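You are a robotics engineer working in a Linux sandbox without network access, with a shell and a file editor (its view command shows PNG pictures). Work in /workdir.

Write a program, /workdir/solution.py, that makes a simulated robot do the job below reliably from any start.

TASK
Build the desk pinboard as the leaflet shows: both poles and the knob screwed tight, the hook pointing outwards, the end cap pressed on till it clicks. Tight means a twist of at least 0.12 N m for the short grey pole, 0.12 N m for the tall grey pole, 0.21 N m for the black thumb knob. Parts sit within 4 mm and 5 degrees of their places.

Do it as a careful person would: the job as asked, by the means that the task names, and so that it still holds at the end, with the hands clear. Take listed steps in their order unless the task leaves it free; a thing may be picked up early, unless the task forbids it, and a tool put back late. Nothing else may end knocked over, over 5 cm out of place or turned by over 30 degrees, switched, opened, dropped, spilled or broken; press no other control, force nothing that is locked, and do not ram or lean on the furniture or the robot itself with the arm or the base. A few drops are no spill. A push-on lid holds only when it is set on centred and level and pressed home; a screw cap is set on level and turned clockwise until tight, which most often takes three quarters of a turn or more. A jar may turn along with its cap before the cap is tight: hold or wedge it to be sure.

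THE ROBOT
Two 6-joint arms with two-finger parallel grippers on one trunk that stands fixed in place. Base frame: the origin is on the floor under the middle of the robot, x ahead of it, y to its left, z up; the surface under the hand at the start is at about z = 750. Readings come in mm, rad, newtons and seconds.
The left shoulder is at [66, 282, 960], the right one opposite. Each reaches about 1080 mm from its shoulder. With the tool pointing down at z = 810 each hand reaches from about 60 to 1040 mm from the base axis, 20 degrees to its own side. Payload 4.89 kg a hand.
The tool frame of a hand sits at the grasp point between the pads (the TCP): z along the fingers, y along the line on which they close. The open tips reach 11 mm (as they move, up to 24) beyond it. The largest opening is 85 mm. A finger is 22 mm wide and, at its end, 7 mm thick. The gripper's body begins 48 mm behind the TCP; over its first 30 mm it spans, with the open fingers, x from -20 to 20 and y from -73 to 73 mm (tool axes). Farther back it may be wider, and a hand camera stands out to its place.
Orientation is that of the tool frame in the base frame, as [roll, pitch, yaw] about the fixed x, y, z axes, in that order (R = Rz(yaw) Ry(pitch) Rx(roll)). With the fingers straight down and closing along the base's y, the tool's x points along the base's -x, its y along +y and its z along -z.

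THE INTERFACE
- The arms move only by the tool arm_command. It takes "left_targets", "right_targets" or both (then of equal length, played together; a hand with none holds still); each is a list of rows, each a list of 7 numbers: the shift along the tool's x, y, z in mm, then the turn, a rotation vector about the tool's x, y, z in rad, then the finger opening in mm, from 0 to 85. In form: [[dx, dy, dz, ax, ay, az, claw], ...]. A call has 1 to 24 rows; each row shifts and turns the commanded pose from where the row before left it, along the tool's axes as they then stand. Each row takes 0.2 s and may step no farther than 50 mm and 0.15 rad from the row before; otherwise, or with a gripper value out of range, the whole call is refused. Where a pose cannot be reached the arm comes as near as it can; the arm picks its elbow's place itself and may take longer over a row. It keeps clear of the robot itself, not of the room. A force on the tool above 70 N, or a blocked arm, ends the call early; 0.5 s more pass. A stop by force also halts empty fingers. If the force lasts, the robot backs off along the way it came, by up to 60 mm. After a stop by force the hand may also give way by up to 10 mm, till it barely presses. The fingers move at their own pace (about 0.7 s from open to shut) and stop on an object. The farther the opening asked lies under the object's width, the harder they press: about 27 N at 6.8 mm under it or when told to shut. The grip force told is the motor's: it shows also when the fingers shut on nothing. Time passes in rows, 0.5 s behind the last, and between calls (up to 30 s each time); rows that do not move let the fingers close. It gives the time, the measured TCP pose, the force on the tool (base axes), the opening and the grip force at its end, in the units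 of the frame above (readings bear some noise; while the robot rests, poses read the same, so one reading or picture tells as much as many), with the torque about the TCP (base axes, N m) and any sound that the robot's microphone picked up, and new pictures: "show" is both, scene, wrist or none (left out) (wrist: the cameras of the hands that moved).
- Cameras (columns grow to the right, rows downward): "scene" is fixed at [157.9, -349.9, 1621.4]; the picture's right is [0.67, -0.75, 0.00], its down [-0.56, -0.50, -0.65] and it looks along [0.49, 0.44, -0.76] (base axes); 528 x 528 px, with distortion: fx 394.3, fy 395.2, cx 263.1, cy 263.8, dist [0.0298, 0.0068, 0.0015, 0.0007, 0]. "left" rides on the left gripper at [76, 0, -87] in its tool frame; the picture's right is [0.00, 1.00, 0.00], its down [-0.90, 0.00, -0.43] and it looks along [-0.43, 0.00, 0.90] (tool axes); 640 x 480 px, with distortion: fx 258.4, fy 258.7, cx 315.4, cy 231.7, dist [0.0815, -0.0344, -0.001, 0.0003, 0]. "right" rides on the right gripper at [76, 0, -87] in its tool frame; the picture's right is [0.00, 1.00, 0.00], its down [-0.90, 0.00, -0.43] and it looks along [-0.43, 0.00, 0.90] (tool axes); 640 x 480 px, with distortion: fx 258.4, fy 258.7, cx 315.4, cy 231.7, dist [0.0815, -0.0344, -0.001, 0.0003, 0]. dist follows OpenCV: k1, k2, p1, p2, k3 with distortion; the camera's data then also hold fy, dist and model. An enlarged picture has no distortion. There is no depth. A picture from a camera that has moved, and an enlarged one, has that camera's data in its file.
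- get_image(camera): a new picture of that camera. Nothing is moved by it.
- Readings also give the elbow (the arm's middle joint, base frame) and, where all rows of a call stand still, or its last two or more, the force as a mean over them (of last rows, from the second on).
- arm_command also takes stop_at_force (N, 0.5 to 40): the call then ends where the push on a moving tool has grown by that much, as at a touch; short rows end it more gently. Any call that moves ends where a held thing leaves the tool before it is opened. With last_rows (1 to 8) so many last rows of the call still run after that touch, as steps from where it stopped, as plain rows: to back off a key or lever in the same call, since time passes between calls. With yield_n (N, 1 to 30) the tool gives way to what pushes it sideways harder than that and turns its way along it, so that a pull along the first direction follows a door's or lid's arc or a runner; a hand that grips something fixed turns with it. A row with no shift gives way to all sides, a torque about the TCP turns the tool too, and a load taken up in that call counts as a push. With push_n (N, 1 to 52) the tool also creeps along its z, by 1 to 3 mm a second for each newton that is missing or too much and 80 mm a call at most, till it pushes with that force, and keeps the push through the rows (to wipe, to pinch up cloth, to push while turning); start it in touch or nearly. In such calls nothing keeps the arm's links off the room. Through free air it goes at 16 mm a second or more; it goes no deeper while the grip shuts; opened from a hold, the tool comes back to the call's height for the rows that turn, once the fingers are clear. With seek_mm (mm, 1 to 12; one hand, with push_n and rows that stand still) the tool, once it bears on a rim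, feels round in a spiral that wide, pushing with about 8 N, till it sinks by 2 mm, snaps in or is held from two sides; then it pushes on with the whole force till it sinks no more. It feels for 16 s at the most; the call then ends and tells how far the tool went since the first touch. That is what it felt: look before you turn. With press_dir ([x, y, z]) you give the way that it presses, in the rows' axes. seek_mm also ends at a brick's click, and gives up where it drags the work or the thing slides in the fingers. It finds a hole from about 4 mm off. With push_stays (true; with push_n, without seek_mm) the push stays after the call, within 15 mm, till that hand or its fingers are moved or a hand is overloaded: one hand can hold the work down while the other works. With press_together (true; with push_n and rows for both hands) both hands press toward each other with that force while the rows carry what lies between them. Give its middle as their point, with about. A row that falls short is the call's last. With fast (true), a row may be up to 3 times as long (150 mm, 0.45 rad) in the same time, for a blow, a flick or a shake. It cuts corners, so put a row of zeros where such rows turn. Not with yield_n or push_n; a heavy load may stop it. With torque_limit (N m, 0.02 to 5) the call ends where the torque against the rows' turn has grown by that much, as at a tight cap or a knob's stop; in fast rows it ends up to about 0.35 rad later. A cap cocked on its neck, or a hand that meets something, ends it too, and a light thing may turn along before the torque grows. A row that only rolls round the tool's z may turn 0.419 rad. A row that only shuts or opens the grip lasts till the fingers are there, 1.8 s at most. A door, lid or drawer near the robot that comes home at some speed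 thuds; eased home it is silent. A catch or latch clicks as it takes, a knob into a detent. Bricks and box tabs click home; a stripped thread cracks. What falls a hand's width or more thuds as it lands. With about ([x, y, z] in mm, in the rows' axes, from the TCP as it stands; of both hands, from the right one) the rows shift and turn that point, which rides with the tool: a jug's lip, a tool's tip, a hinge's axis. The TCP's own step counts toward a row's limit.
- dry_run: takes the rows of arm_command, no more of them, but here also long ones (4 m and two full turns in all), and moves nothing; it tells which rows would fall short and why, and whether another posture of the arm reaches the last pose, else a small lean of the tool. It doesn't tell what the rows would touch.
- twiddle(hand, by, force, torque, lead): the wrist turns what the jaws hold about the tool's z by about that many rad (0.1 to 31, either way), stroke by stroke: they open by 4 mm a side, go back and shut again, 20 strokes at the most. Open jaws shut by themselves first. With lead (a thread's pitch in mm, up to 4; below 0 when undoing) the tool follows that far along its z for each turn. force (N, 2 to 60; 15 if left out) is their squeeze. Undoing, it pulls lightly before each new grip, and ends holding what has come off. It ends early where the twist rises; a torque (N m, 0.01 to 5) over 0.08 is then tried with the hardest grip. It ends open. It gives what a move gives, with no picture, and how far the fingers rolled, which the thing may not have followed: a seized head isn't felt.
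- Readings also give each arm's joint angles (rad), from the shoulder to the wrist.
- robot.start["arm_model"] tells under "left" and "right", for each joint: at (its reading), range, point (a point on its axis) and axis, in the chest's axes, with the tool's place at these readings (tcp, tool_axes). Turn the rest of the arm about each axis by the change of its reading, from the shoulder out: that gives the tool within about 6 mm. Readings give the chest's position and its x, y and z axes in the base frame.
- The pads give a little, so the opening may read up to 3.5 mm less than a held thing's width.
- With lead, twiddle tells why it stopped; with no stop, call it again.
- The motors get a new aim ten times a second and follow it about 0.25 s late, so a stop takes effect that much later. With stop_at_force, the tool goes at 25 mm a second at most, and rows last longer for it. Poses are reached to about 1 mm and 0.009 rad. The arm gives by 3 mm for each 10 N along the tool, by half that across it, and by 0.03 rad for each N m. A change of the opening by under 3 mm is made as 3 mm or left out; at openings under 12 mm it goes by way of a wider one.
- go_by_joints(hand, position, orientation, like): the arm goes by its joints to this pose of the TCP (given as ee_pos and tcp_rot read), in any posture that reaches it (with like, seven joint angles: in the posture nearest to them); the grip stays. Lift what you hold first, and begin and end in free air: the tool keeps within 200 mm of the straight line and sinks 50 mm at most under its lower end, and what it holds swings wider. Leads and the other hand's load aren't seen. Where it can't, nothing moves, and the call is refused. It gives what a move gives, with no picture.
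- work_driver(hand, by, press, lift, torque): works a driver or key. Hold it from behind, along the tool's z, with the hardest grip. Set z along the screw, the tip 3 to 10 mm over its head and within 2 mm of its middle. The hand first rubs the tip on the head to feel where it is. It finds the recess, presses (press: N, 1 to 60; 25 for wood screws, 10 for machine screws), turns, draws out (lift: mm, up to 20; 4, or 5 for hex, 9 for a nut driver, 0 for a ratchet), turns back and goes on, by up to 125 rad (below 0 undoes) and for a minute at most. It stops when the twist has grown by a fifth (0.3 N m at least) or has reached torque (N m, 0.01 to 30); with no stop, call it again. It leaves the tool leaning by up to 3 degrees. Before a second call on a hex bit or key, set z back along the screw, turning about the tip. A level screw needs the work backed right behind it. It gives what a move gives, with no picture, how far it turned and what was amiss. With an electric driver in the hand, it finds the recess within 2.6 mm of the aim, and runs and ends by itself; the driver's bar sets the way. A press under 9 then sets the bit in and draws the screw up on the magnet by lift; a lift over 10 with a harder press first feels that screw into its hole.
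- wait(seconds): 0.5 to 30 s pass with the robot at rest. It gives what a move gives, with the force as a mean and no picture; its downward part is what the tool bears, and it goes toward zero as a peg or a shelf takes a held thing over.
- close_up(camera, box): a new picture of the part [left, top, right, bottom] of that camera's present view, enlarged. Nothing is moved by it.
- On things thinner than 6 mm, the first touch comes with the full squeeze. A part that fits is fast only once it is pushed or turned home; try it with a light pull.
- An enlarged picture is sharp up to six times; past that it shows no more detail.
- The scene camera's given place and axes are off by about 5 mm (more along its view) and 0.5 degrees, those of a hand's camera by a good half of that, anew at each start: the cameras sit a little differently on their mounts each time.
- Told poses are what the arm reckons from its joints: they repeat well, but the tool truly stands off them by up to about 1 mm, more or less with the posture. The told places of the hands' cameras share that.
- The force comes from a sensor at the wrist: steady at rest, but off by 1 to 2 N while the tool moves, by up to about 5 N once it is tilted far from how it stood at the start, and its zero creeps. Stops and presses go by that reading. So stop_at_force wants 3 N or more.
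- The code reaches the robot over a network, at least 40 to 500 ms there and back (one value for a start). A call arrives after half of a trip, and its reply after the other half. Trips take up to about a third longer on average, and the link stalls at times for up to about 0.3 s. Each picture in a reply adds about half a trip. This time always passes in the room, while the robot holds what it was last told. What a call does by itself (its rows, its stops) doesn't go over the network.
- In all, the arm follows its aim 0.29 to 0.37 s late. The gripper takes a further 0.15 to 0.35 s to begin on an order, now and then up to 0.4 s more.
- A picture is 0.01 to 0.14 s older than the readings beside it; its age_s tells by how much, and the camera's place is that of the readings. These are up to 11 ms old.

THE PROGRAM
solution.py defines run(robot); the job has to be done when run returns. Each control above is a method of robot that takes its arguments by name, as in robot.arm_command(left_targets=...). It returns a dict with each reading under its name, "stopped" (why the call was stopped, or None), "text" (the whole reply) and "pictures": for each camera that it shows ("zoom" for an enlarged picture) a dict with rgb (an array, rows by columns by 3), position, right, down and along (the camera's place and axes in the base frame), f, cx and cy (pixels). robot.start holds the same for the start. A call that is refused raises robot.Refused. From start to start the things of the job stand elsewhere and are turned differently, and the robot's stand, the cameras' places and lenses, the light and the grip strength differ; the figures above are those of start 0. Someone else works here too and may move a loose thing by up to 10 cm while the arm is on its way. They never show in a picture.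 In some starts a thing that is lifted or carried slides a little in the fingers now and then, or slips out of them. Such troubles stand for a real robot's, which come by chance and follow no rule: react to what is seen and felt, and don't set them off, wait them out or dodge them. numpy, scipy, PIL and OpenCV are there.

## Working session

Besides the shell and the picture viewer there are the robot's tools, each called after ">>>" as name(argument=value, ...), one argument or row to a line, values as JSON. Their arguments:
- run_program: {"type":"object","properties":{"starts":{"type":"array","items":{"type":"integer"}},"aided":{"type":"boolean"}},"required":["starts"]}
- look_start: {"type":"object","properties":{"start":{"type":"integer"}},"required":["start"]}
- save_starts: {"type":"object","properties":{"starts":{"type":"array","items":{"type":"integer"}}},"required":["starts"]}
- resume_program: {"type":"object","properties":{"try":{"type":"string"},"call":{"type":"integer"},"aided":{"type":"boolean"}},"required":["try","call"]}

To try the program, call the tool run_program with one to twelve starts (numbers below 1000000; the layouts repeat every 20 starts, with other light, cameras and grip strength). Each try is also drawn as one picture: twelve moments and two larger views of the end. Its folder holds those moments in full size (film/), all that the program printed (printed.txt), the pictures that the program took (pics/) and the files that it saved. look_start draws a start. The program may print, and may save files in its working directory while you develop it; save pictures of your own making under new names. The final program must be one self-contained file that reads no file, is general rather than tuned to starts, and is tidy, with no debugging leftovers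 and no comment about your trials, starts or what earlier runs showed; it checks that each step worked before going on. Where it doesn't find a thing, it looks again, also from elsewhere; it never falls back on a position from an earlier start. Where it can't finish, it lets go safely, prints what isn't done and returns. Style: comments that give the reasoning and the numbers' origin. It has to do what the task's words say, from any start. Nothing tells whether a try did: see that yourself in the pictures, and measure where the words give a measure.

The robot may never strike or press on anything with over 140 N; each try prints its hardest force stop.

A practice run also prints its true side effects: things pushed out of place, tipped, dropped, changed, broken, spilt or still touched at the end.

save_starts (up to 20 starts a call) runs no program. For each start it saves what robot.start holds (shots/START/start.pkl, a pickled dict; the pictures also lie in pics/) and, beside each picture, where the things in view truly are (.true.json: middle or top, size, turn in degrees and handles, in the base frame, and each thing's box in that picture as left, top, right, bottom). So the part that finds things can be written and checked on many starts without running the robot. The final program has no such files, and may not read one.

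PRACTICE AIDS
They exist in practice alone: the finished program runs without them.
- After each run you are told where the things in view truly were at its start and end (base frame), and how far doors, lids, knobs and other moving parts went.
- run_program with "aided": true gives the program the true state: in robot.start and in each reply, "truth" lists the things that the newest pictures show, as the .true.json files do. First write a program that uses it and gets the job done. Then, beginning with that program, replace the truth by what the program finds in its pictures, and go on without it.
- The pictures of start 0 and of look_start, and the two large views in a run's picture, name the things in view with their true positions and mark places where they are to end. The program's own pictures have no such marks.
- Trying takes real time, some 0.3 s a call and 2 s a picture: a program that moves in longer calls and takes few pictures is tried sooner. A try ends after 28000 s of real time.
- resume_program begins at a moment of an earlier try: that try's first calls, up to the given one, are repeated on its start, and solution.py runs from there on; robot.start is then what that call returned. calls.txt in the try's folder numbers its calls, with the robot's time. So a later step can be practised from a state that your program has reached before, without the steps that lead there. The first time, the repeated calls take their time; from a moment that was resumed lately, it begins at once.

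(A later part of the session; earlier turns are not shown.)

```bash
cd /workdir; ls; wc -l src/*.py; cat build.sh; cat src/10_geometry.py src/20_parts.py
```

```text
build.sh
dev
pics
runs
shots
solution.py
src
start0
tab.py
   225 src/10_geometry.py
    78 src/20_parts.py
   161 src/25_kit.py
   231 src/30_fit.py
   197 src/40_arm.py
   211 src/45_scan.py
   129 src/50_plan.py
   160 src/55_desk.py
   160 src/58_survey.py
    61 src/62_witness.py
   119 src/65_fork.py
   423 src/70_build.py
  2155 total
#!/bin/sh
# usage: build.sh [extra files]; concatenates the sources (and extras) into solution.py
cd /workdir; cat src/*.py "$@" > solution.py; python3 -c "import ast;ast.parse(open('solution.py').read())"
import math
from collections import namedtuple
from contextlib import suppress
from copy import copy
from functools import lru_cache, partial
from itertools import combinations, islice, product

import cv2
import numpy as np
from scipy.ndimage import uniform_filter
from scipy.spatial.distance import cdist
from scipy.spatial.transform import Rotation

# ======================================================================================
# Frames. Lengths are in mm, angles in rad; a pose is a 4 x 4 matrix.
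# ======================================================================================

UP = np.array([0.0, 0.0, 1.0])
DOWN = np.diag([-1.0, 1.0, -1.0])   # tool: fingers down, camera on the robot's side
TABLE = 750.0                       # height of the desk top, from the task


def turn(x=0.0, y=0.0, z=0.0):
    """The rotation matrix of the rotation vector (x, y, z)."""
    return cv2.Rodrigues(np.array([x, y, z], float))[0]


def frame(place=(0, 0, 0), axes=None):
    pose = np.eye(4)
    pose[:3, 3] = place
    if axes is not None:
        pose[:3, :3] = axes
    return pose


inverse = np.linalg.inv


def apply(pose, points):
    return np.asarray(points, float) @ pose[:3, :3].T + pose[:3, 3]


def shifted(pose, by):
    return frame(by) @ pose


def raised(pose, by):
    return shifted(pose, by * UP)


def twist(step):
    """The pose that shifts by step[:3] and turns by step[3:]."""
    return frame(step[:3], turn(*step[3:]))


def rotvec(axes):
    return Rotation.from_matrix(axes).as_rotvec()


def heading(pose):
    return math.atan2(pose[1, 0], pose[0, 0])


def unit(vector):
    return vector / np.linalg.norm(vector, axis=-1, keepdims=True)


def wrap(angle):
    return (angle + math.pi) % (2 * math.pi) - math.pi


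# ======================================================================================
# Solids: every thing is a few boxes and upright tubes in a frame of its own.
# ======================================================================================

class Box:
    def __init__(self, xs, ys, zs, colour=None, edges=True):
        self.low, self.high = np.sort(np.array([xs, ys, zs], float), axis=1).T
        self.colour, self.edges = colour, edges

    def distance(self, points):
        """Signed distance of the points from the solid."""
        over = np.maximum(self.low - points, points - self.high)
        return np.linalg.norm(np.maximum(over, 0), axis=-1) + np.minimum(over.max(-1), 0)

    def blocks(self, points, rays):
        """Whether the solid lies on the way from each point to point + ray."""
        rays = np.where(np.abs(rays) < 1e-9, 1e-9, rays)
        a, b = (self.low - points) / rays, (self.high - points) / rays
        return np.maximum(np.minimum(a, b).max(-1), 0) < np.minimum(np.maximum(a, b).min(-1), 1)

    def outline(self, eye, step):
        """Points on the edges that may show in a picture, each with the edge's direction."""
        for axis in range(3):
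            i, j = (axis + 1) % 3, (axis + 2) % 3
            for a in (self.low[i], self.high[i]):
                for b in (self.low[j], self.high[j]):
                    start, end = self.low.copy(), self.high.copy()
                    start[i] = end[i] = a
                    start[j] = end[j] = b
                    yield line_points(start, end, step)

    def skin(self, step):
        """Points all over the surface, about step apart."""
        ticks = (np.linspace(a, b, math.ceil((b - a) / step) + 1) for a, b in zip(self.low, self.high))
        points = np.array(list(product(*ticks)))
        return points[self.distance(points) > -1e-6]


class Tube:
    def __init__(self, radius, zs, colour=None, bore=0.0, at=(0, 0), edges=True):
        self.low = np.array([*np.subtract(at, radius), zs[0]], float)
        self.high = np.array([*np.add(at, radius), zs[1]], float)
        self.radius, self.bore, self.colour, self.edges = radius, bore, colour, edges

    @property
    def at(self):
        return self.low[:2] + self.radius

    def distance(self, points):
        r = np.linalg.norm(points[..., :2] - self.at, axis=-1)
        across = np.maximum(r - self.radius, self.bore - r) if self.bore else r - self.radius
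        along = np.maximum(self.low[2] - points[..., 2], points[..., 2] - self.high[2])
        return (np.hypot(np.maximum(across, 0), np.maximum(along, 0))
                + np.minimum(np.maximum(across, along), 0))

    def blocks(self, points, rays):
        start, way = points[:, :2] - self.at, rays[:, :2]
        square = (way ** 2).sum(-1) + 1e-12
        nearest = -(start * way).sum(-1) / square
        miss = (start ** 2).sum(-1) - nearest ** 2 * square
        half, half_bore = (np.sqrt(np.maximum(r * r - miss, 0) / square)
                           for r in (self.radius, self.bore))
        rise = np.where(np.abs(rays[:, 2]) < 1e-9, 1e-9, rays[:, 2])
        a, b = (self.low[2] - points[:, 2]) / rise, (self.high[2] - points[:, 2]) / rise
        first = np.maximum(np.maximum(np.minimum(a, b), nearest - half), 0)
        last = np.minimum(np.minimum(np.maximum(a, b), nearest + half), 1)
        through_bore = (first >= nearest - half_bore) & (last <= nearest + half_bore)
        return (first < last) & ~through_bore

    def outline(self, eye, step):
        for radius in filter(None, (self.radius, self.bore)):
            count = max(12, int(2 * math.pi * radius / step))
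            angle = np.arange(count) * 2 * math.pi / count
            out = np.c_[np.cos(angle), np.sin(angle), np.zeros(count)]
            for z in (self.low[2], self.high[2]):
                yield out * radius + [*self.at, z], np.cross(UP, out)
        to_eye = eye[:2] - self.at
        if np.linalg.norm(to_eye) > 1.5 * self.radius:
            for side in (-1, 1):
                angle = (math.atan2(to_eye[1], to_eye[0])
                         + side * math.acos(self.radius / np.linalg.norm(to_eye)))
                x, y = self.at + self.radius * np.array([math.cos(angle), math.sin(angle)])
                yield line_points(np.array([x, y, self.low[2]]),
                                  np.array([x, y, self.high[2]]), step)

    def skin(self, step):
        angles = np.linspace(0, 2 * math.pi, max(8, int(2 * math.pi * self.radius / step)), False)
        levels = np.linspace(self.low[2], self.high[2], math.ceil((self.high - self.low)[2] / step) + 1)
        return np.array([[*(self.at + self.radius * np.array([math.cos(a), math.sin(a)])), z]
                         for a, z in product(angles, levels)])


class Balls:
    """A chain of balls, for an arm's links."""

    def __init__(self, centres, radii):
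        self.centres, self.radii = centres, radii
        self.low, self.high = (centres - radii[:, None]).min(0), (centres + radii[:, None]).max(0)

    def distance(self, points):
        return (cdist(points, self.centres) - self.radii).min(1)

    def blocks(self, points, rays):
        to_centres = self.centres - points[:, None]
        shares = np.clip(np.einsum("ijk,ik->ij", to_centres, rays) / (rays ** 2).sum(1)[:, None], 0, 1)
        return (np.linalg.norm(to_centres - shares[..., None] * rays[:, None], axis=2) < self.radii).any(1)


def line_points(start, end, step):
    """Points along a line, none within 2 mm of its ends, where corners are rounded."""
    length = np.linalg.norm(end - start)
    along = np.linspace(2, length - 2, int(max(length - 4, 0) / step))
    way = (end - start) / max(length, 1e-9)
    return start + along[:, None] * way, np.tile(way, (len(along), 1))


def moved(solid, by):
    solid = copy(solid)
    solid.low, solid.high = solid.low + by, solid.high + by
    return solid


def hull(solids):
    """The box round all the solids."""
    return Box(*zip(np.min([s.low for s in solids], 0), np.max([s.high for s in solids], 0)))


def skin(solids, step):
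    return np.vstack([solid.skin(step) for solid in solids])


def gaps(points, radii, bodies, within):
    """The room between balls at the points and each body, a (pose, solids) pair, near them."""
    result = [within]
    for pose, solids in bodies:
        local = apply(inverse(pose), points)
        near = hull(solids).distance(local) - radii < within
        if near.any():
            result.append(min((solid.distance(local[near]) - radii[near]).min() for solid in solids))
    return np.minimum(result, within)


def hidden(points, eye, bodies):
    """Which points one of the bodies hides from the eye."""
    rays = eye - points
    points = points + 0.4 * unit(rays)   # off the surface that they lie on
    result = np.zeros(len(points), bool)
    for pose, solids in bodies:
        local, local_rays = apply(inverse(pose), points), rays @ pose[:3, :3]
        if len(solids) == 1 or hull(solids).blocks(local, local_rays).any():
            for solid in solids:
                result |= solid.blocks(local, local_rays)
    return result


# ======================================================================================
# The kit, as measured in calibrated close-ups. The base's frame is the pinboard's: its
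# origin lies on the desk midway between the studs, x runs from the short pole to the tall
# one and y to the back. The other parts have their origin under their holes.
# ======================================================================================

STUD = 135.0   # half the distance between the studs


def stud(x, foot, top):
    """An M6 stud with its chamfered end."""
    return [Tube(3, (foot, top - 0.6), at=(x, 0)), Tube(2.4, (top - 0.01, top), at=(x, 0))]


def pole(length):
    """A pole of 16 mm, chamfered to 11 mm at its top, with the threaded hole in its foot."""
    return [Tube(8, (0, length - 3), "grey"), Tube(5.5, (length - 0.01, length)), Tube(3.3, (0, 0.01))]


# Only the base's upper edges count: the lower ones drown in its shadow.
BASE = [Box((-159.7, 159.7), (-73, 26.4), (0, 13.6), "slate", edges=False),
        Box((-159.7, 159.7), (-73, 26.4), (13.59, 13.6)),
        *stud(-STUD, 14, 31), *stud(STUD, 14, 31)]
LEDGE = [Box((-150, 150), (-14.9, 14.9), (0, 3.9), "cream"),
         Tube(4, (3.99, 4), at=(-STUD, 0)), Tube(5, (3.99, 4), at=(STUD, 0)),
         Box((-116, -55), (-67.2, -14.9), (0, 3.9), "cream"),
         Tube(24, (4, 14), "cream", bore=21, at=(-88, -41)),
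         Box((-54.8, 114.8), (-62.9, -15.3), (0, 19.6), "cream")]
SHORT_POLE = pole(145)
TALL_POLE = pole(187.5) + stud(0, 187.5, 201.5)
PANEL = [Box((-119, 119), (-6, 6), (0, 119.5), "cream", edges=False),   # its edges are rounded
         Box((-114.6, 114.6), (-6.05, 6.05), (6, 113.8), "pink"),
         *(Tube(12.5, zs, "cream", bore=8.6, at=(x, 0))
           for x in (-STUD, STUD) for zs in ((0, 18), (102, 120)))]
SPACER = [Tube(12, (0, 45.2), "purple", bore=8.6)]
HOOK = [Tube(13.5, (0, 15), "black", bore=8.6),
        Box((-59.7, -12), (-6.3, 6.3), (0.5, 7.1), "black"),
        Box((-59.7, -53.8), (-6.3, 6.3), (7.1, 21.1), "black")]
CAP = [Tube(11.9, (0, 16.8), "cream", bore=8.2), Tube(8.3, (12, 19.5), "cream", edges=False)]
SHELF = [Tube(60, (0, 8), "wood", bore=8.6), Tube(15, (8, 23), "cream", bore=8.6)]
KNOB = [Tube(15.7, (6.2, 18.2), "black"), Tube(11, (0, 6.2), "black"),
        Tube(9, (18.2, 20.5), "black", edges=False)]
CUP = [Tube(20, (2, 62), "teal", bore=17), Tube(17, (0, 3), "teal", edges=False)]


# What else stands on the desk. The leaflet is a board that leans back by 0.31 rad on a foot.
POLE_BLOCK = [Box((-60, 60), (-30, 30), (0, 36), "wood")]
PANEL_REST = [Box((-76, 76), (-28, 28), (0, 28), "wood")]
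LEAFLET = [Box((-210, 210), (0, 0.01), (0, 305)), Box((-210, 210), (0, 4), (0, 200), "cream", edges=False),
           Box((-210, 210), (4, 130), (0, 45), edges=False)]
WIPER = [Box((-52, 52), (-22, 22), (0, 21), "blue")]
CARDS = [Box((-38, 38), (-25, 25), (0, 20), "yellow")]


def tip_reach(opening):
    """How far the finger tips stand beyond the TCP: 24 mm when shut, 11 mm when open.

    The fingers swing on links of 57 mm, which stand straight at an opening of 12 mm.
    """
    return 24.2 - 57 + math.sqrt(57 ** 2 - (opening / 2 - 6) ** 2)


def gripper(opening):
    """The gripper's solids in the tool's frame, as the other hand's camera shows them."""
    half, tip = opening / 2, tip_reach(opening)
    solids = [Tube(39, (-190, -98)), Box((-20, 20), (-42, 42), (-100, -48)),
              Box((-56, -30), (-19, 19), (-122, -80))]
    for side in (-1, 1):
        solids += [Box((-11, 11), (side * half, side * (half + 7.5)), (tip - 38, tip)),
                   Box((-11, 11), (side * half, side * (half + 14)), (tip - 38, tip - 8)),
                   Box((-14, 14), (side * half, side * (half + 30)), (tip - 54, tip - 40)),
                   Box((-20, 20), (side * min(half, 0.55 * half + 3), side * (0.45 * half + 54)),
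                       (-98, tip - 50))]
    return solids


CAMERA_HOUSING = Box((38, 98), (-14, 14), (-125, -82))
```

```bash
cd /workdir; cat src/25_kit.py src/30_fit.py
```

```text
UPRIGHT = np.eye(4)
IN_HOLDER = frame((0, 0, 6))   # the block and the rest carry poles and panel 6 mm over the desk
ALL_ROUND = np.radians(range(0, 360, 10))
POLES = (SHORT_POLE, TALL_POLE)


class Thing:
    """Something on the desk; its pose is None till it has been found.

    rests: the ways in which it is set out on the desk. yaws: how it may be turned then.
    """

    def __init__(self, name, solids, spins=1, rests=(UPRIGHT,), yaws=ALL_ROUND):
        self.name, self.solids, self.rests, self.yaws, self.pose = name, solids, rests, yaws, None
        self.astray = False   # whether it may have fallen, and lie anyhow
        self.hull = hull(solids)
        self.middle, self.size = (self.hull.low + self.hull.high) / 2, self.hull.high - self.hull.low
        # The turns about its z that leave it looking the same.
        self.spins = [frame(axes=turn(z=2 * math.pi * k / spins)) for k in range(spins)]
        self.round = spins > 2

    @property
    def body(self):
        return self.pose, self.solids

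    def bulk(self):
        return self.size[0] * self.size[1], self.size[2]

    def yaw_shows(self, pose):
        return not self.round or abs(pose[2, 2]) < 0.9

    def centred(self, place, axes):
        """Its pose with its middle at this place."""
        return frame(place - axes @ self.middle, axes)

    def lowest(self, pose):
        return apply(pose, skin(self.solids, 4))[:, 2].min()

    def reversed(self, pose):
        """The pose with the thing's ends swapped, by half a turn about the upright through its middle."""
        return self.centred(apply(pose, self.middle), turn(z=math.pi) @ pose[:3, :3])


def bystanders():
    """What stands on the desk beside the kit. Leaflets are set up to be read from the front."""
    leaflets = [Thing("leaflet", LEAFLET, 1, [frame(axes=turn(x=-0.31))], np.radians(range(-120, -59, 5)))
                for _ in range(2)]
    return leaflets + [Thing("wiper", WIPER, 2), Thing("cards", CARDS, 2)]


# A way to hold a part: the pads close on `width` mm, about the upright line through (x, y),
# with their ends no lower than `floor`. At heading 0 they close along the part's y.
Hold = namedtuple("Hold", "x y floor width heading")

# Where a part meets the end of a pole or stud: the point of the part that has to be lined
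# up, and how high over its place the part is then.
Gate = namedtuple("Gate", "point height")


class Part(Thing):
    """place: its origin on the pinboard. twist: what the task calls tight, in N m.
    proud: how high over its place it may come to rest before it is screwed or pressed home.
    sight: how high over its first gate it waits, so that the rim under it stays in view."""

    def __init__(self, name, solids, place, gates, holds, spins=24, twist=0.0, proud=0.0, sight=25.0):
        super().__init__(name, solids, spins)
        self.place, self.holds, self.twist, self.proud = frame(place), holds, twist, proud
        self.gates = gates if isinstance(gates, list) else [Gate((0, 0, 0), gates)]
        self.over = self.gates[0].height + sight
        self.fits = self.spins if self.round else self.spins[:1]
        if solids in POLES + (PANEL,):
            self.rests = [] if self.round else [IN_HOLDER]   # the poles are looked for in their block
        if solids is SPACER:   # its ends are alike
            self.spins = self.spins + [self.centred(self.middle, turn(x=math.pi)) @ spin for spin in self.spins]
        # How it may be tipped after a fall. The knob also rests on both its rims, at 0.9 rad.
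        self.tips = ([turn(y=angle) for angle in (0, math.pi / 2, math.pi, 0.9)] if self.round
                     else [turn(x=k * math.pi / 2) for k in range(4)])

    def rims(self, goal):
        """The middles of the rims that the part first goes over, when its place is the goal."""
        gate = self.gates[0]
        points = [(-STUD, 0, 0), (STUD, 0, 0)] if self.solids is LEDGE else [gate.point]
        return apply(raised(goal, gate.height), points)

    def lookalikes(self, pose):
        """The poses that look much like this one from afar."""
        if self.size.max() > 2.2 * np.median(self.size):   # a slender part shows how it runs
            turns = [pose[:3, :3] @ end @ tip
                     for end in (np.eye(3), turn(y=math.pi)) for tip in self.tips[:1 if self.round else 4]]
        else:
            turns = [turn(z=yaw) @ tip for tip in self.tips for yaw in ALL_ROUND[::3 if self.yaw_shows(tip) else 36]]
        return [self.centred(apply(pose, self.middle), axes) for axes in turns]

    def pinches(self):
        """The lines along which the pads can close on the fallen part: a point, a direction, the width."""
        axes, length = self.pose[:3, :3], self.size[2]
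        if self.solids is HOOK:
            return zip([(-23.1, 0, 7.5), (0, 0, 7.5), (0, 0, 7.5)], axes.T, (73.2, 27, 15))
        if not self.round or self.solids is SHELF:
            return []
        across = np.cross(UP, axes[:, 2]) + 0.01 * axes[:, 1]
        heights = [0.57 * length] + [share * length for share in (0.3, 0.8) if length > 60]
        lines = [((0, 0, height), unit(across), self.holds[0].width) for height in heights]
        return lines + [(self.middle, axes[:, 2], length)] * int(length < 60)

    def grips(self):
        """(cost, width, the tool's pose in the part's frame) for all ways to grip the part as it lies.

        A part that is to be screwed is best held along its axis, since it needs no new grip then.
        A fallen one can be stood up by a hand that leans one way as it takes it, and then the other way.
        """
        if self.pose[2, 2] > 0.9:
            for hold, lean in product(self.holds, LEANS):
                yield abs(lean) * (3 if self.twist else 1), hold.width, grip_pose(hold, lean)
            return
        ground = max(self.lowest(self.pose), TABLE) + 1.5
        for point, way, width in self.pinches():
            x, y, z = apply(self.pose, point)
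            for floor, side, lean in product({max(ground, z - 12), max(ground, z - 6)}, (-1, 1), LEANS):
                if abs(way[2]) < 0.3:
                    hold = Hold(x, y, floor, width, math.atan2(way[1], way[0]) + side * math.pi / 2)
                    yield (floor - ground) / 30, width, inverse(self.pose) @ grip_pose(hold, lean)


LEANS = np.radians([0, 10, -10, 20, -20, 30, -30, 40, -40, 50, -50])


def kit():
    """The parts in the leaflet's order."""
    half, quarter = math.pi, math.pi / 2
    hook_holds = [Hold(0, 0, 2.5, 27, side + off) for side in (0, half) for off in (0, -0.35, 0.35)]
    hook_holds += [Hold(-23.1, 0, 2.5, 73.2, side) for side in (quarter, -quarter)]
    rings = [Gate((STUD, 0, 0), 187.5), Gate((-STUD, 0, 0), 145),
             Gate((STUD, 0, 102), 85.5), Gate((-STUD, 0, 102), 43)]
    return [
        # The ledge's holes have 1 and 2 mm of play, so it is lined up at a third of the way between them.
        Part("ledge", LEDGE, (0, 0, 14), [Gate((-STUD / 3, 0, 0), 17)],
             [Hold(0, -39, 6, 48, 0), Hold(30, -39, 6, 48, half)], 1, sight=55),
        Part("short pole", SHORT_POLE, (-STUD, 0, 18), 13, [Hold(0, 0, 115, 16, 0)], twist=0.12, proud=7),
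        Part("tall pole", TALL_POLE, (STUD, 0, 18), 13, [Hold(0, 0, 158, 16, 0)], twist=0.12, proud=7),
        Part("panel", PANEL, (0, 0, 18), rings, [Hold(-30, 0, 88, 12, side) for side in (0, half)], 2),
        Part("spacer", SPACER, (STUD, 0, 138), 67.5, [Hold(0, 0, 20, 24, 0)]),
        Part("hook", HOOK, (-STUD, 0, 138), 25, hook_holds, 1),
        Part("end cap", CAP, (-STUD, 0, 154), 9, [Hold(0, 0, 3, 24, 0)], proud=5),
        Part("shelf", SHELF, (STUD, 0, 183), 22.5, [Hold(0, 0, 10, 30, 0)]),
        Part("knob", KNOB, (STUD, 0, 206), 13.5, [Hold(0, 0, 4, 31, 0)], twist=0.21, proud=7),
        Part("cup", CUP, (-88, -41, 18), 10, [Hold(0, 0, 34, 40, 0)]),
    ]


def grip_pose(hold, lean):
    """The tool's pose in the part's frame; it leans about the line on which the pads close."""
    axes = turn(z=hold.heading) @ DOWN @ turn(y=lean)
    tip = tip_reach(hold.width)
    # A leaning pad is shifted toward its low corner, so that it still covers a low part.
    on_line = np.array([-8 * math.sin(lean), 0, tip - 6])
    low_corner = np.array([-11 * np.sign(math.sin(lean)), 0, tip])
    return frame((*(np.array([hold.x, hold.y]) - (axes @ on_line)[:2]),
                  hold.floor - (axes @ low_corner)[2]), axes)

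# ======================================================================================
# Pictures, and fitting a thing's edges to them
# ======================================================================================

def camera_pose(picture):
    axes = np.array([picture["right"], picture["down"], picture["along"]]).T
    return frame(picture["position"], Rotation.from_matrix(axes).as_matrix())


class View:
    """An enlarged picture (these have no distortion) and the place of its camera."""

    def __init__(self, picture, hand, mount, screens):
        self.rgb, self.hand = np.asarray(picture["rgb"]), hand
        self.f, self.centre = picture["f"], np.array([picture["cx"], picture["cy"]])
        self.told = camera_pose(picture)
        self.pose = self.told @ mount
        self.screens = screens   # bodies that may be in the way, such as the fingers
        self._slopes = {}

    @property
    def eye(self):
        return self.pose[:3, 3]

    def behind(self, bodies):
        """The same view, with these bodies in the way as well."""
        view = copy(self)
        view.screens = self.screens + bodies
        return view

    def moved(self, by):
        """The same view, taken to be from a slightly different place."""
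        view = copy(self)
        view.pose = by @ self.pose
        return view

    def project(self, points):
        local = (points - self.eye) @ self.pose[:3, :3]
        return self.f * local[..., :2] / np.maximum(local[..., 2:], 1.0) + self.centre

    def shows(self, points, margin=4):
        pixels = self.project(points)
        size = np.array(self.rgb.shape[1::-1])
        inside = ((pixels > margin) & (pixels < size - 1 - margin)).all(-1)
        return inside & ~hidden(points, self.eye, self.screens)

    def scale(self, point):
        """Pixels to the mm at this point."""
        return self.f / max((point - self.eye) @ self.pose[:3, 2], 20.0)

    def edge_strength(self, pixels, normals, blur):
        """The colour step across edges with these normals, along one row of pixels each."""
        if blur not in self._slopes:
            smooth = cv2.GaussianBlur(self.rgb.astype(np.float32), (0, 0), blur)
            gain = 2.5 * math.hypot(blur, 1) / 8   # so that a clean step reads as its height
            self._slopes[blur] = [smooth] + [cv2.Sobel(smooth, -1, *axis, scale=gain)
                                             for axis in ((1, 0), (0, 1))]
        level, dx, dy = (sample(image, pixels) for image in self._slopes[blur])
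        nx, ny = normals[:, 0, None, None], normals[:, 1, None, None]
        across, along = (np.sqrt((slope ** 2).mean(-1))
                         for slope in (dx * nx + dy * ny, dy * nx - dx * ny))
        # As a share of the brightness there, an edge is as strong in the shade as in the light.
        return np.maximum(across - along, 0) / (level.mean((1, 2))[:, None] + 20)


def sample(image, pixels):
    pixels = pixels.astype(np.float32)
    return cv2.remap(image, pixels[..., 0], pixels[..., 1], cv2.INTER_LINEAR,
                     borderMode=cv2.BORDER_REPLICATE)


class Edges:
    """The points on a thing's edges that one view should show, for a guess of its pose."""

    def __init__(self, view, solids, pose, spacing=5):
        self.view = view
        self.scale = view.scale(apply(pose, (solids[0].low + solids[0].high) / 2))
        eye = apply(inverse(pose), view.eye)
        pieces = [piece for solid in solids if solid.edges
                  for piece in solid.outline(eye, max(spacing / self.scale, 0.7))]
        local, ways = (np.vstack(column) for column in zip(*pieces))
        seen = ~hidden(local, eye, [(np.eye(4), solids)]) & view.shows(apply(pose, local))
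        self.local = local[seen]
        self.pixels = view.project(apply(pose, self.local))
        ways = view.project(apply(pose, self.local + 0.1 * ways[seen])) - self.pixels
        self.normals = unit(ways[:, ::-1] * [1, -1] + 1e-12)

    def __len__(self):
        return len(self.local)

    def slopes(self, pose_of, values):
        """How far each point moves across its edge, in pixels, for each of the values."""
        columns = []
        for step in 1e-4 * np.eye(len(values)):
            moved = self.view.project(apply(pose_of(values + step), self.local))
            columns.append(((moved - self.pixels) * self.normals).sum(-1) / 1e-4)
        return np.array(columns).T

    def profile(self, reach, blur):
        """Edge strength along each point's normal, and the offsets that it was read at."""
        offsets = np.arange(-math.ceil(reach) - 1, math.ceil(reach) + 1.1, 0.5)
        pixels = self.pixels[:, None] + offsets[:, None] * self.normals[:, None]
        return self.view.edge_strength(pixels, self.normals, blur), offsets

    def match(self, reach):
        """The offset to the likeliest edge within reach pixels, and a weight for it."""
        strength, offsets = self.profile(reach, 1.2)
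        before, here, after = strength[:, :-2], strength[:, 1:-1], strength[:, 2:]
        peaks = np.where((here >= before) & (here > after), clear_edge(here), 0)
        best = (peaks * np.exp(-(offsets[1:-1] / reach) ** 2)).argmax(1)
        a, b, c, weight = (m[np.arange(len(self)), best] for m in (before, here, after, peaks))
        return offsets[best + 1] + 0.25 * (c - a) / np.maximum(2 * b - a - c, 1e-6), weight


def clear_edge(strength):
    """0 for grain (steps of 1 or 2 %), toward 1 for a clear edge (from about 10 %)."""
    return strength ** 2 / (strength ** 2 + 0.05 ** 2)


class Fit(namedtuple("Fit", "pose support count")):
    @property
    def evidence(self):
        """Edges that are found speak for the pose, missing ones against it; 0.4 is found by chance."""
        return (self.support - 0.4) * self.count


def fit(solids, guess, views, spread, about=None):
    """Move a thing from the guess till its edges lie on those in the views.

    spread: how far off the guess may be, in three shifts and three turns along the axes
    of the frame `about` (the room's axes at the thing's origin if left out). The result's
    support is the share of the `count` edge points in view that found an edge.
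    """
    about = frame(guess[:3, 3]) if about is None else about
    spread = np.array(spread, float)
    free = np.eye(6)[spread > 0] * spread
    rest = inverse(about) @ guess

    def pose_of(values):
        return about @ twist(values @ free) @ rest

    def edges_at(values, spacing=5):
        found = (Edges(view, solids, pose_of(values), spacing) for view in views)
        return [edges for edges in found if len(edges) > 3]

    values = np.zeros(len(free))
    for share in (1, 0.25):   # the search is linear, so it is made again round its first result
        values = values + share * coarse_search(
            edges_at(values, 8), lambda step: pose_of(values + share * step), len(free))
    for reach_mm, reach_px in ((1.5, 4), (1.0, 3), (0.6, 2.5), (0.4, 2), (0.4, 2)):
        normal, pull = np.eye(len(free)), -values
        for edges in edges_at(values):
            reach = max(reach_mm * edges.scale, reach_px)
            offset, weight = edges.match(reach)
            slopes = edges.slopes(pose_of, values)
            # Neighbouring points share their errors, so each counts as good to 3 pixels.
            weight = weight / (1 + (2 * offset / reach) ** 2) / 3 ** 2
            normal += slopes.T @ (slopes * weight[:, None])
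            pull += slopes.T @ (offset * weight)
        values = values + np.linalg.solve(normal, pull)
    hits = []
    for edges in edges_at(values):
        tolerance = max(0.5 * edges.scale, 1.5)
        offset, weight = edges.match(tolerance)
        hits.extend(weight * (np.abs(offset) < tolerance))
    return Fit(pose_of(values), float(np.mean(hits)) if hits else 0.0, len(hits))


def coarse_search(all_edges, pose_of, size):
    """Try many poses within the spread, so that no edge locks on to its neighbour."""
    values = np.zeros(size)
    tables = []
    for edges in all_edges:
        slopes = edges.slopes(pose_of, values)
        reach = min(np.abs(slopes).sum(1).max(), 150)
        blur = float(np.clip(round(0.5 * edges.scale), 1.2, 3))
        strength, offsets = edges.profile(reach, blur)
        tables.append((slopes, clear_edge(strength), offsets))
    if not tables:
        return values
    random = np.random.default_rng(0)
    trials = np.vstack([values, random.uniform(-1, 1, (3000, size)), random.normal(0, 0.25, (1000, size))])
    for scatter in (0.2, 0.1, 0.05, 0.025, 0):
        score = 0
        for slopes, clear, offsets in tables:
            index = np.rint((trials @ slopes.T - offsets[0]) * 2).astype(int)
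            score = score + clear[np.arange(len(clear)), np.clip(index, 0, len(offsets) - 1)].sum(1)
        best = trials[np.argsort(-score * (1 - 0.03 * (trials ** 2).mean(1)))[:50]]
        trials = np.vstack([best, (best + random.normal(0, scatter, (25, 50, size))).reshape(-1, size)])
    return best[0]


def calibrate(solids, pose, views, mount):
    """Find how a hand's camera truly sits, from views of one thing at several wrist turns.

    Turning the wrist swings the camera round the tool's true axis, which shows where that
    axis lies in the camera's frame; the thing's known size gives the distance. Returns the
    mount's correction, the thing's pose and the remaining error in pixels.
    """
    # The mount is off by about 3 mm and 0.3 degrees; the arm's reckoning tilts the desk a bit.
    spread = np.array([3, 3, 3, 0.006, 0.006, 0.006, 10, 10, 0.01, 0.002, 0.002, 0.05])
    matches = []
    for view in views:
        own = fit(solids, pose, [view], (8, 8, 3, 0.004, 0.004, 0.03))
        edges = Edges(view, solids, own.pose)
        offset, weight = edges.match(2.5)
        matches.append((view, edges, edges.pixels + offset[:, None] * edges.normals, weight))

    def poses_of(values):
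        step = values * spread
        return twist(step[:6]), frame(pose[:3, 3]) @ twist(step[6:]) @ frame(axes=pose[:3, :3])

    def errors(values):
        correction, thing = poses_of(values)
        result = []
        for view, edges, found, _ in matches:
            view.pose = view.told @ mount @ correction
            result.append(((view.project(apply(thing, edges.local)) - found) * edges.normals).sum(1))
        return np.concatenate(result)

    values, weight = np.zeros(12), np.concatenate([match[3] for match in matches])
    for tolerance in (20, 5, 1, 1, 1):
        error = errors(values)
        slopes = np.array([errors(values + step) - error for step in 1e-4 * np.eye(12)]).T / 1e-4
        weighted = slopes.T * weight / (1 + (error / tolerance) ** 2) / 3 ** 2
        values -= np.linalg.solve(weighted @ slopes + np.eye(12), weighted @ error + values)
    error = np.abs(errors(values))
    correction, thing = poses_of(values)
    return mount @ correction, thing, float(np.median(error[weight > 0.5]))
```

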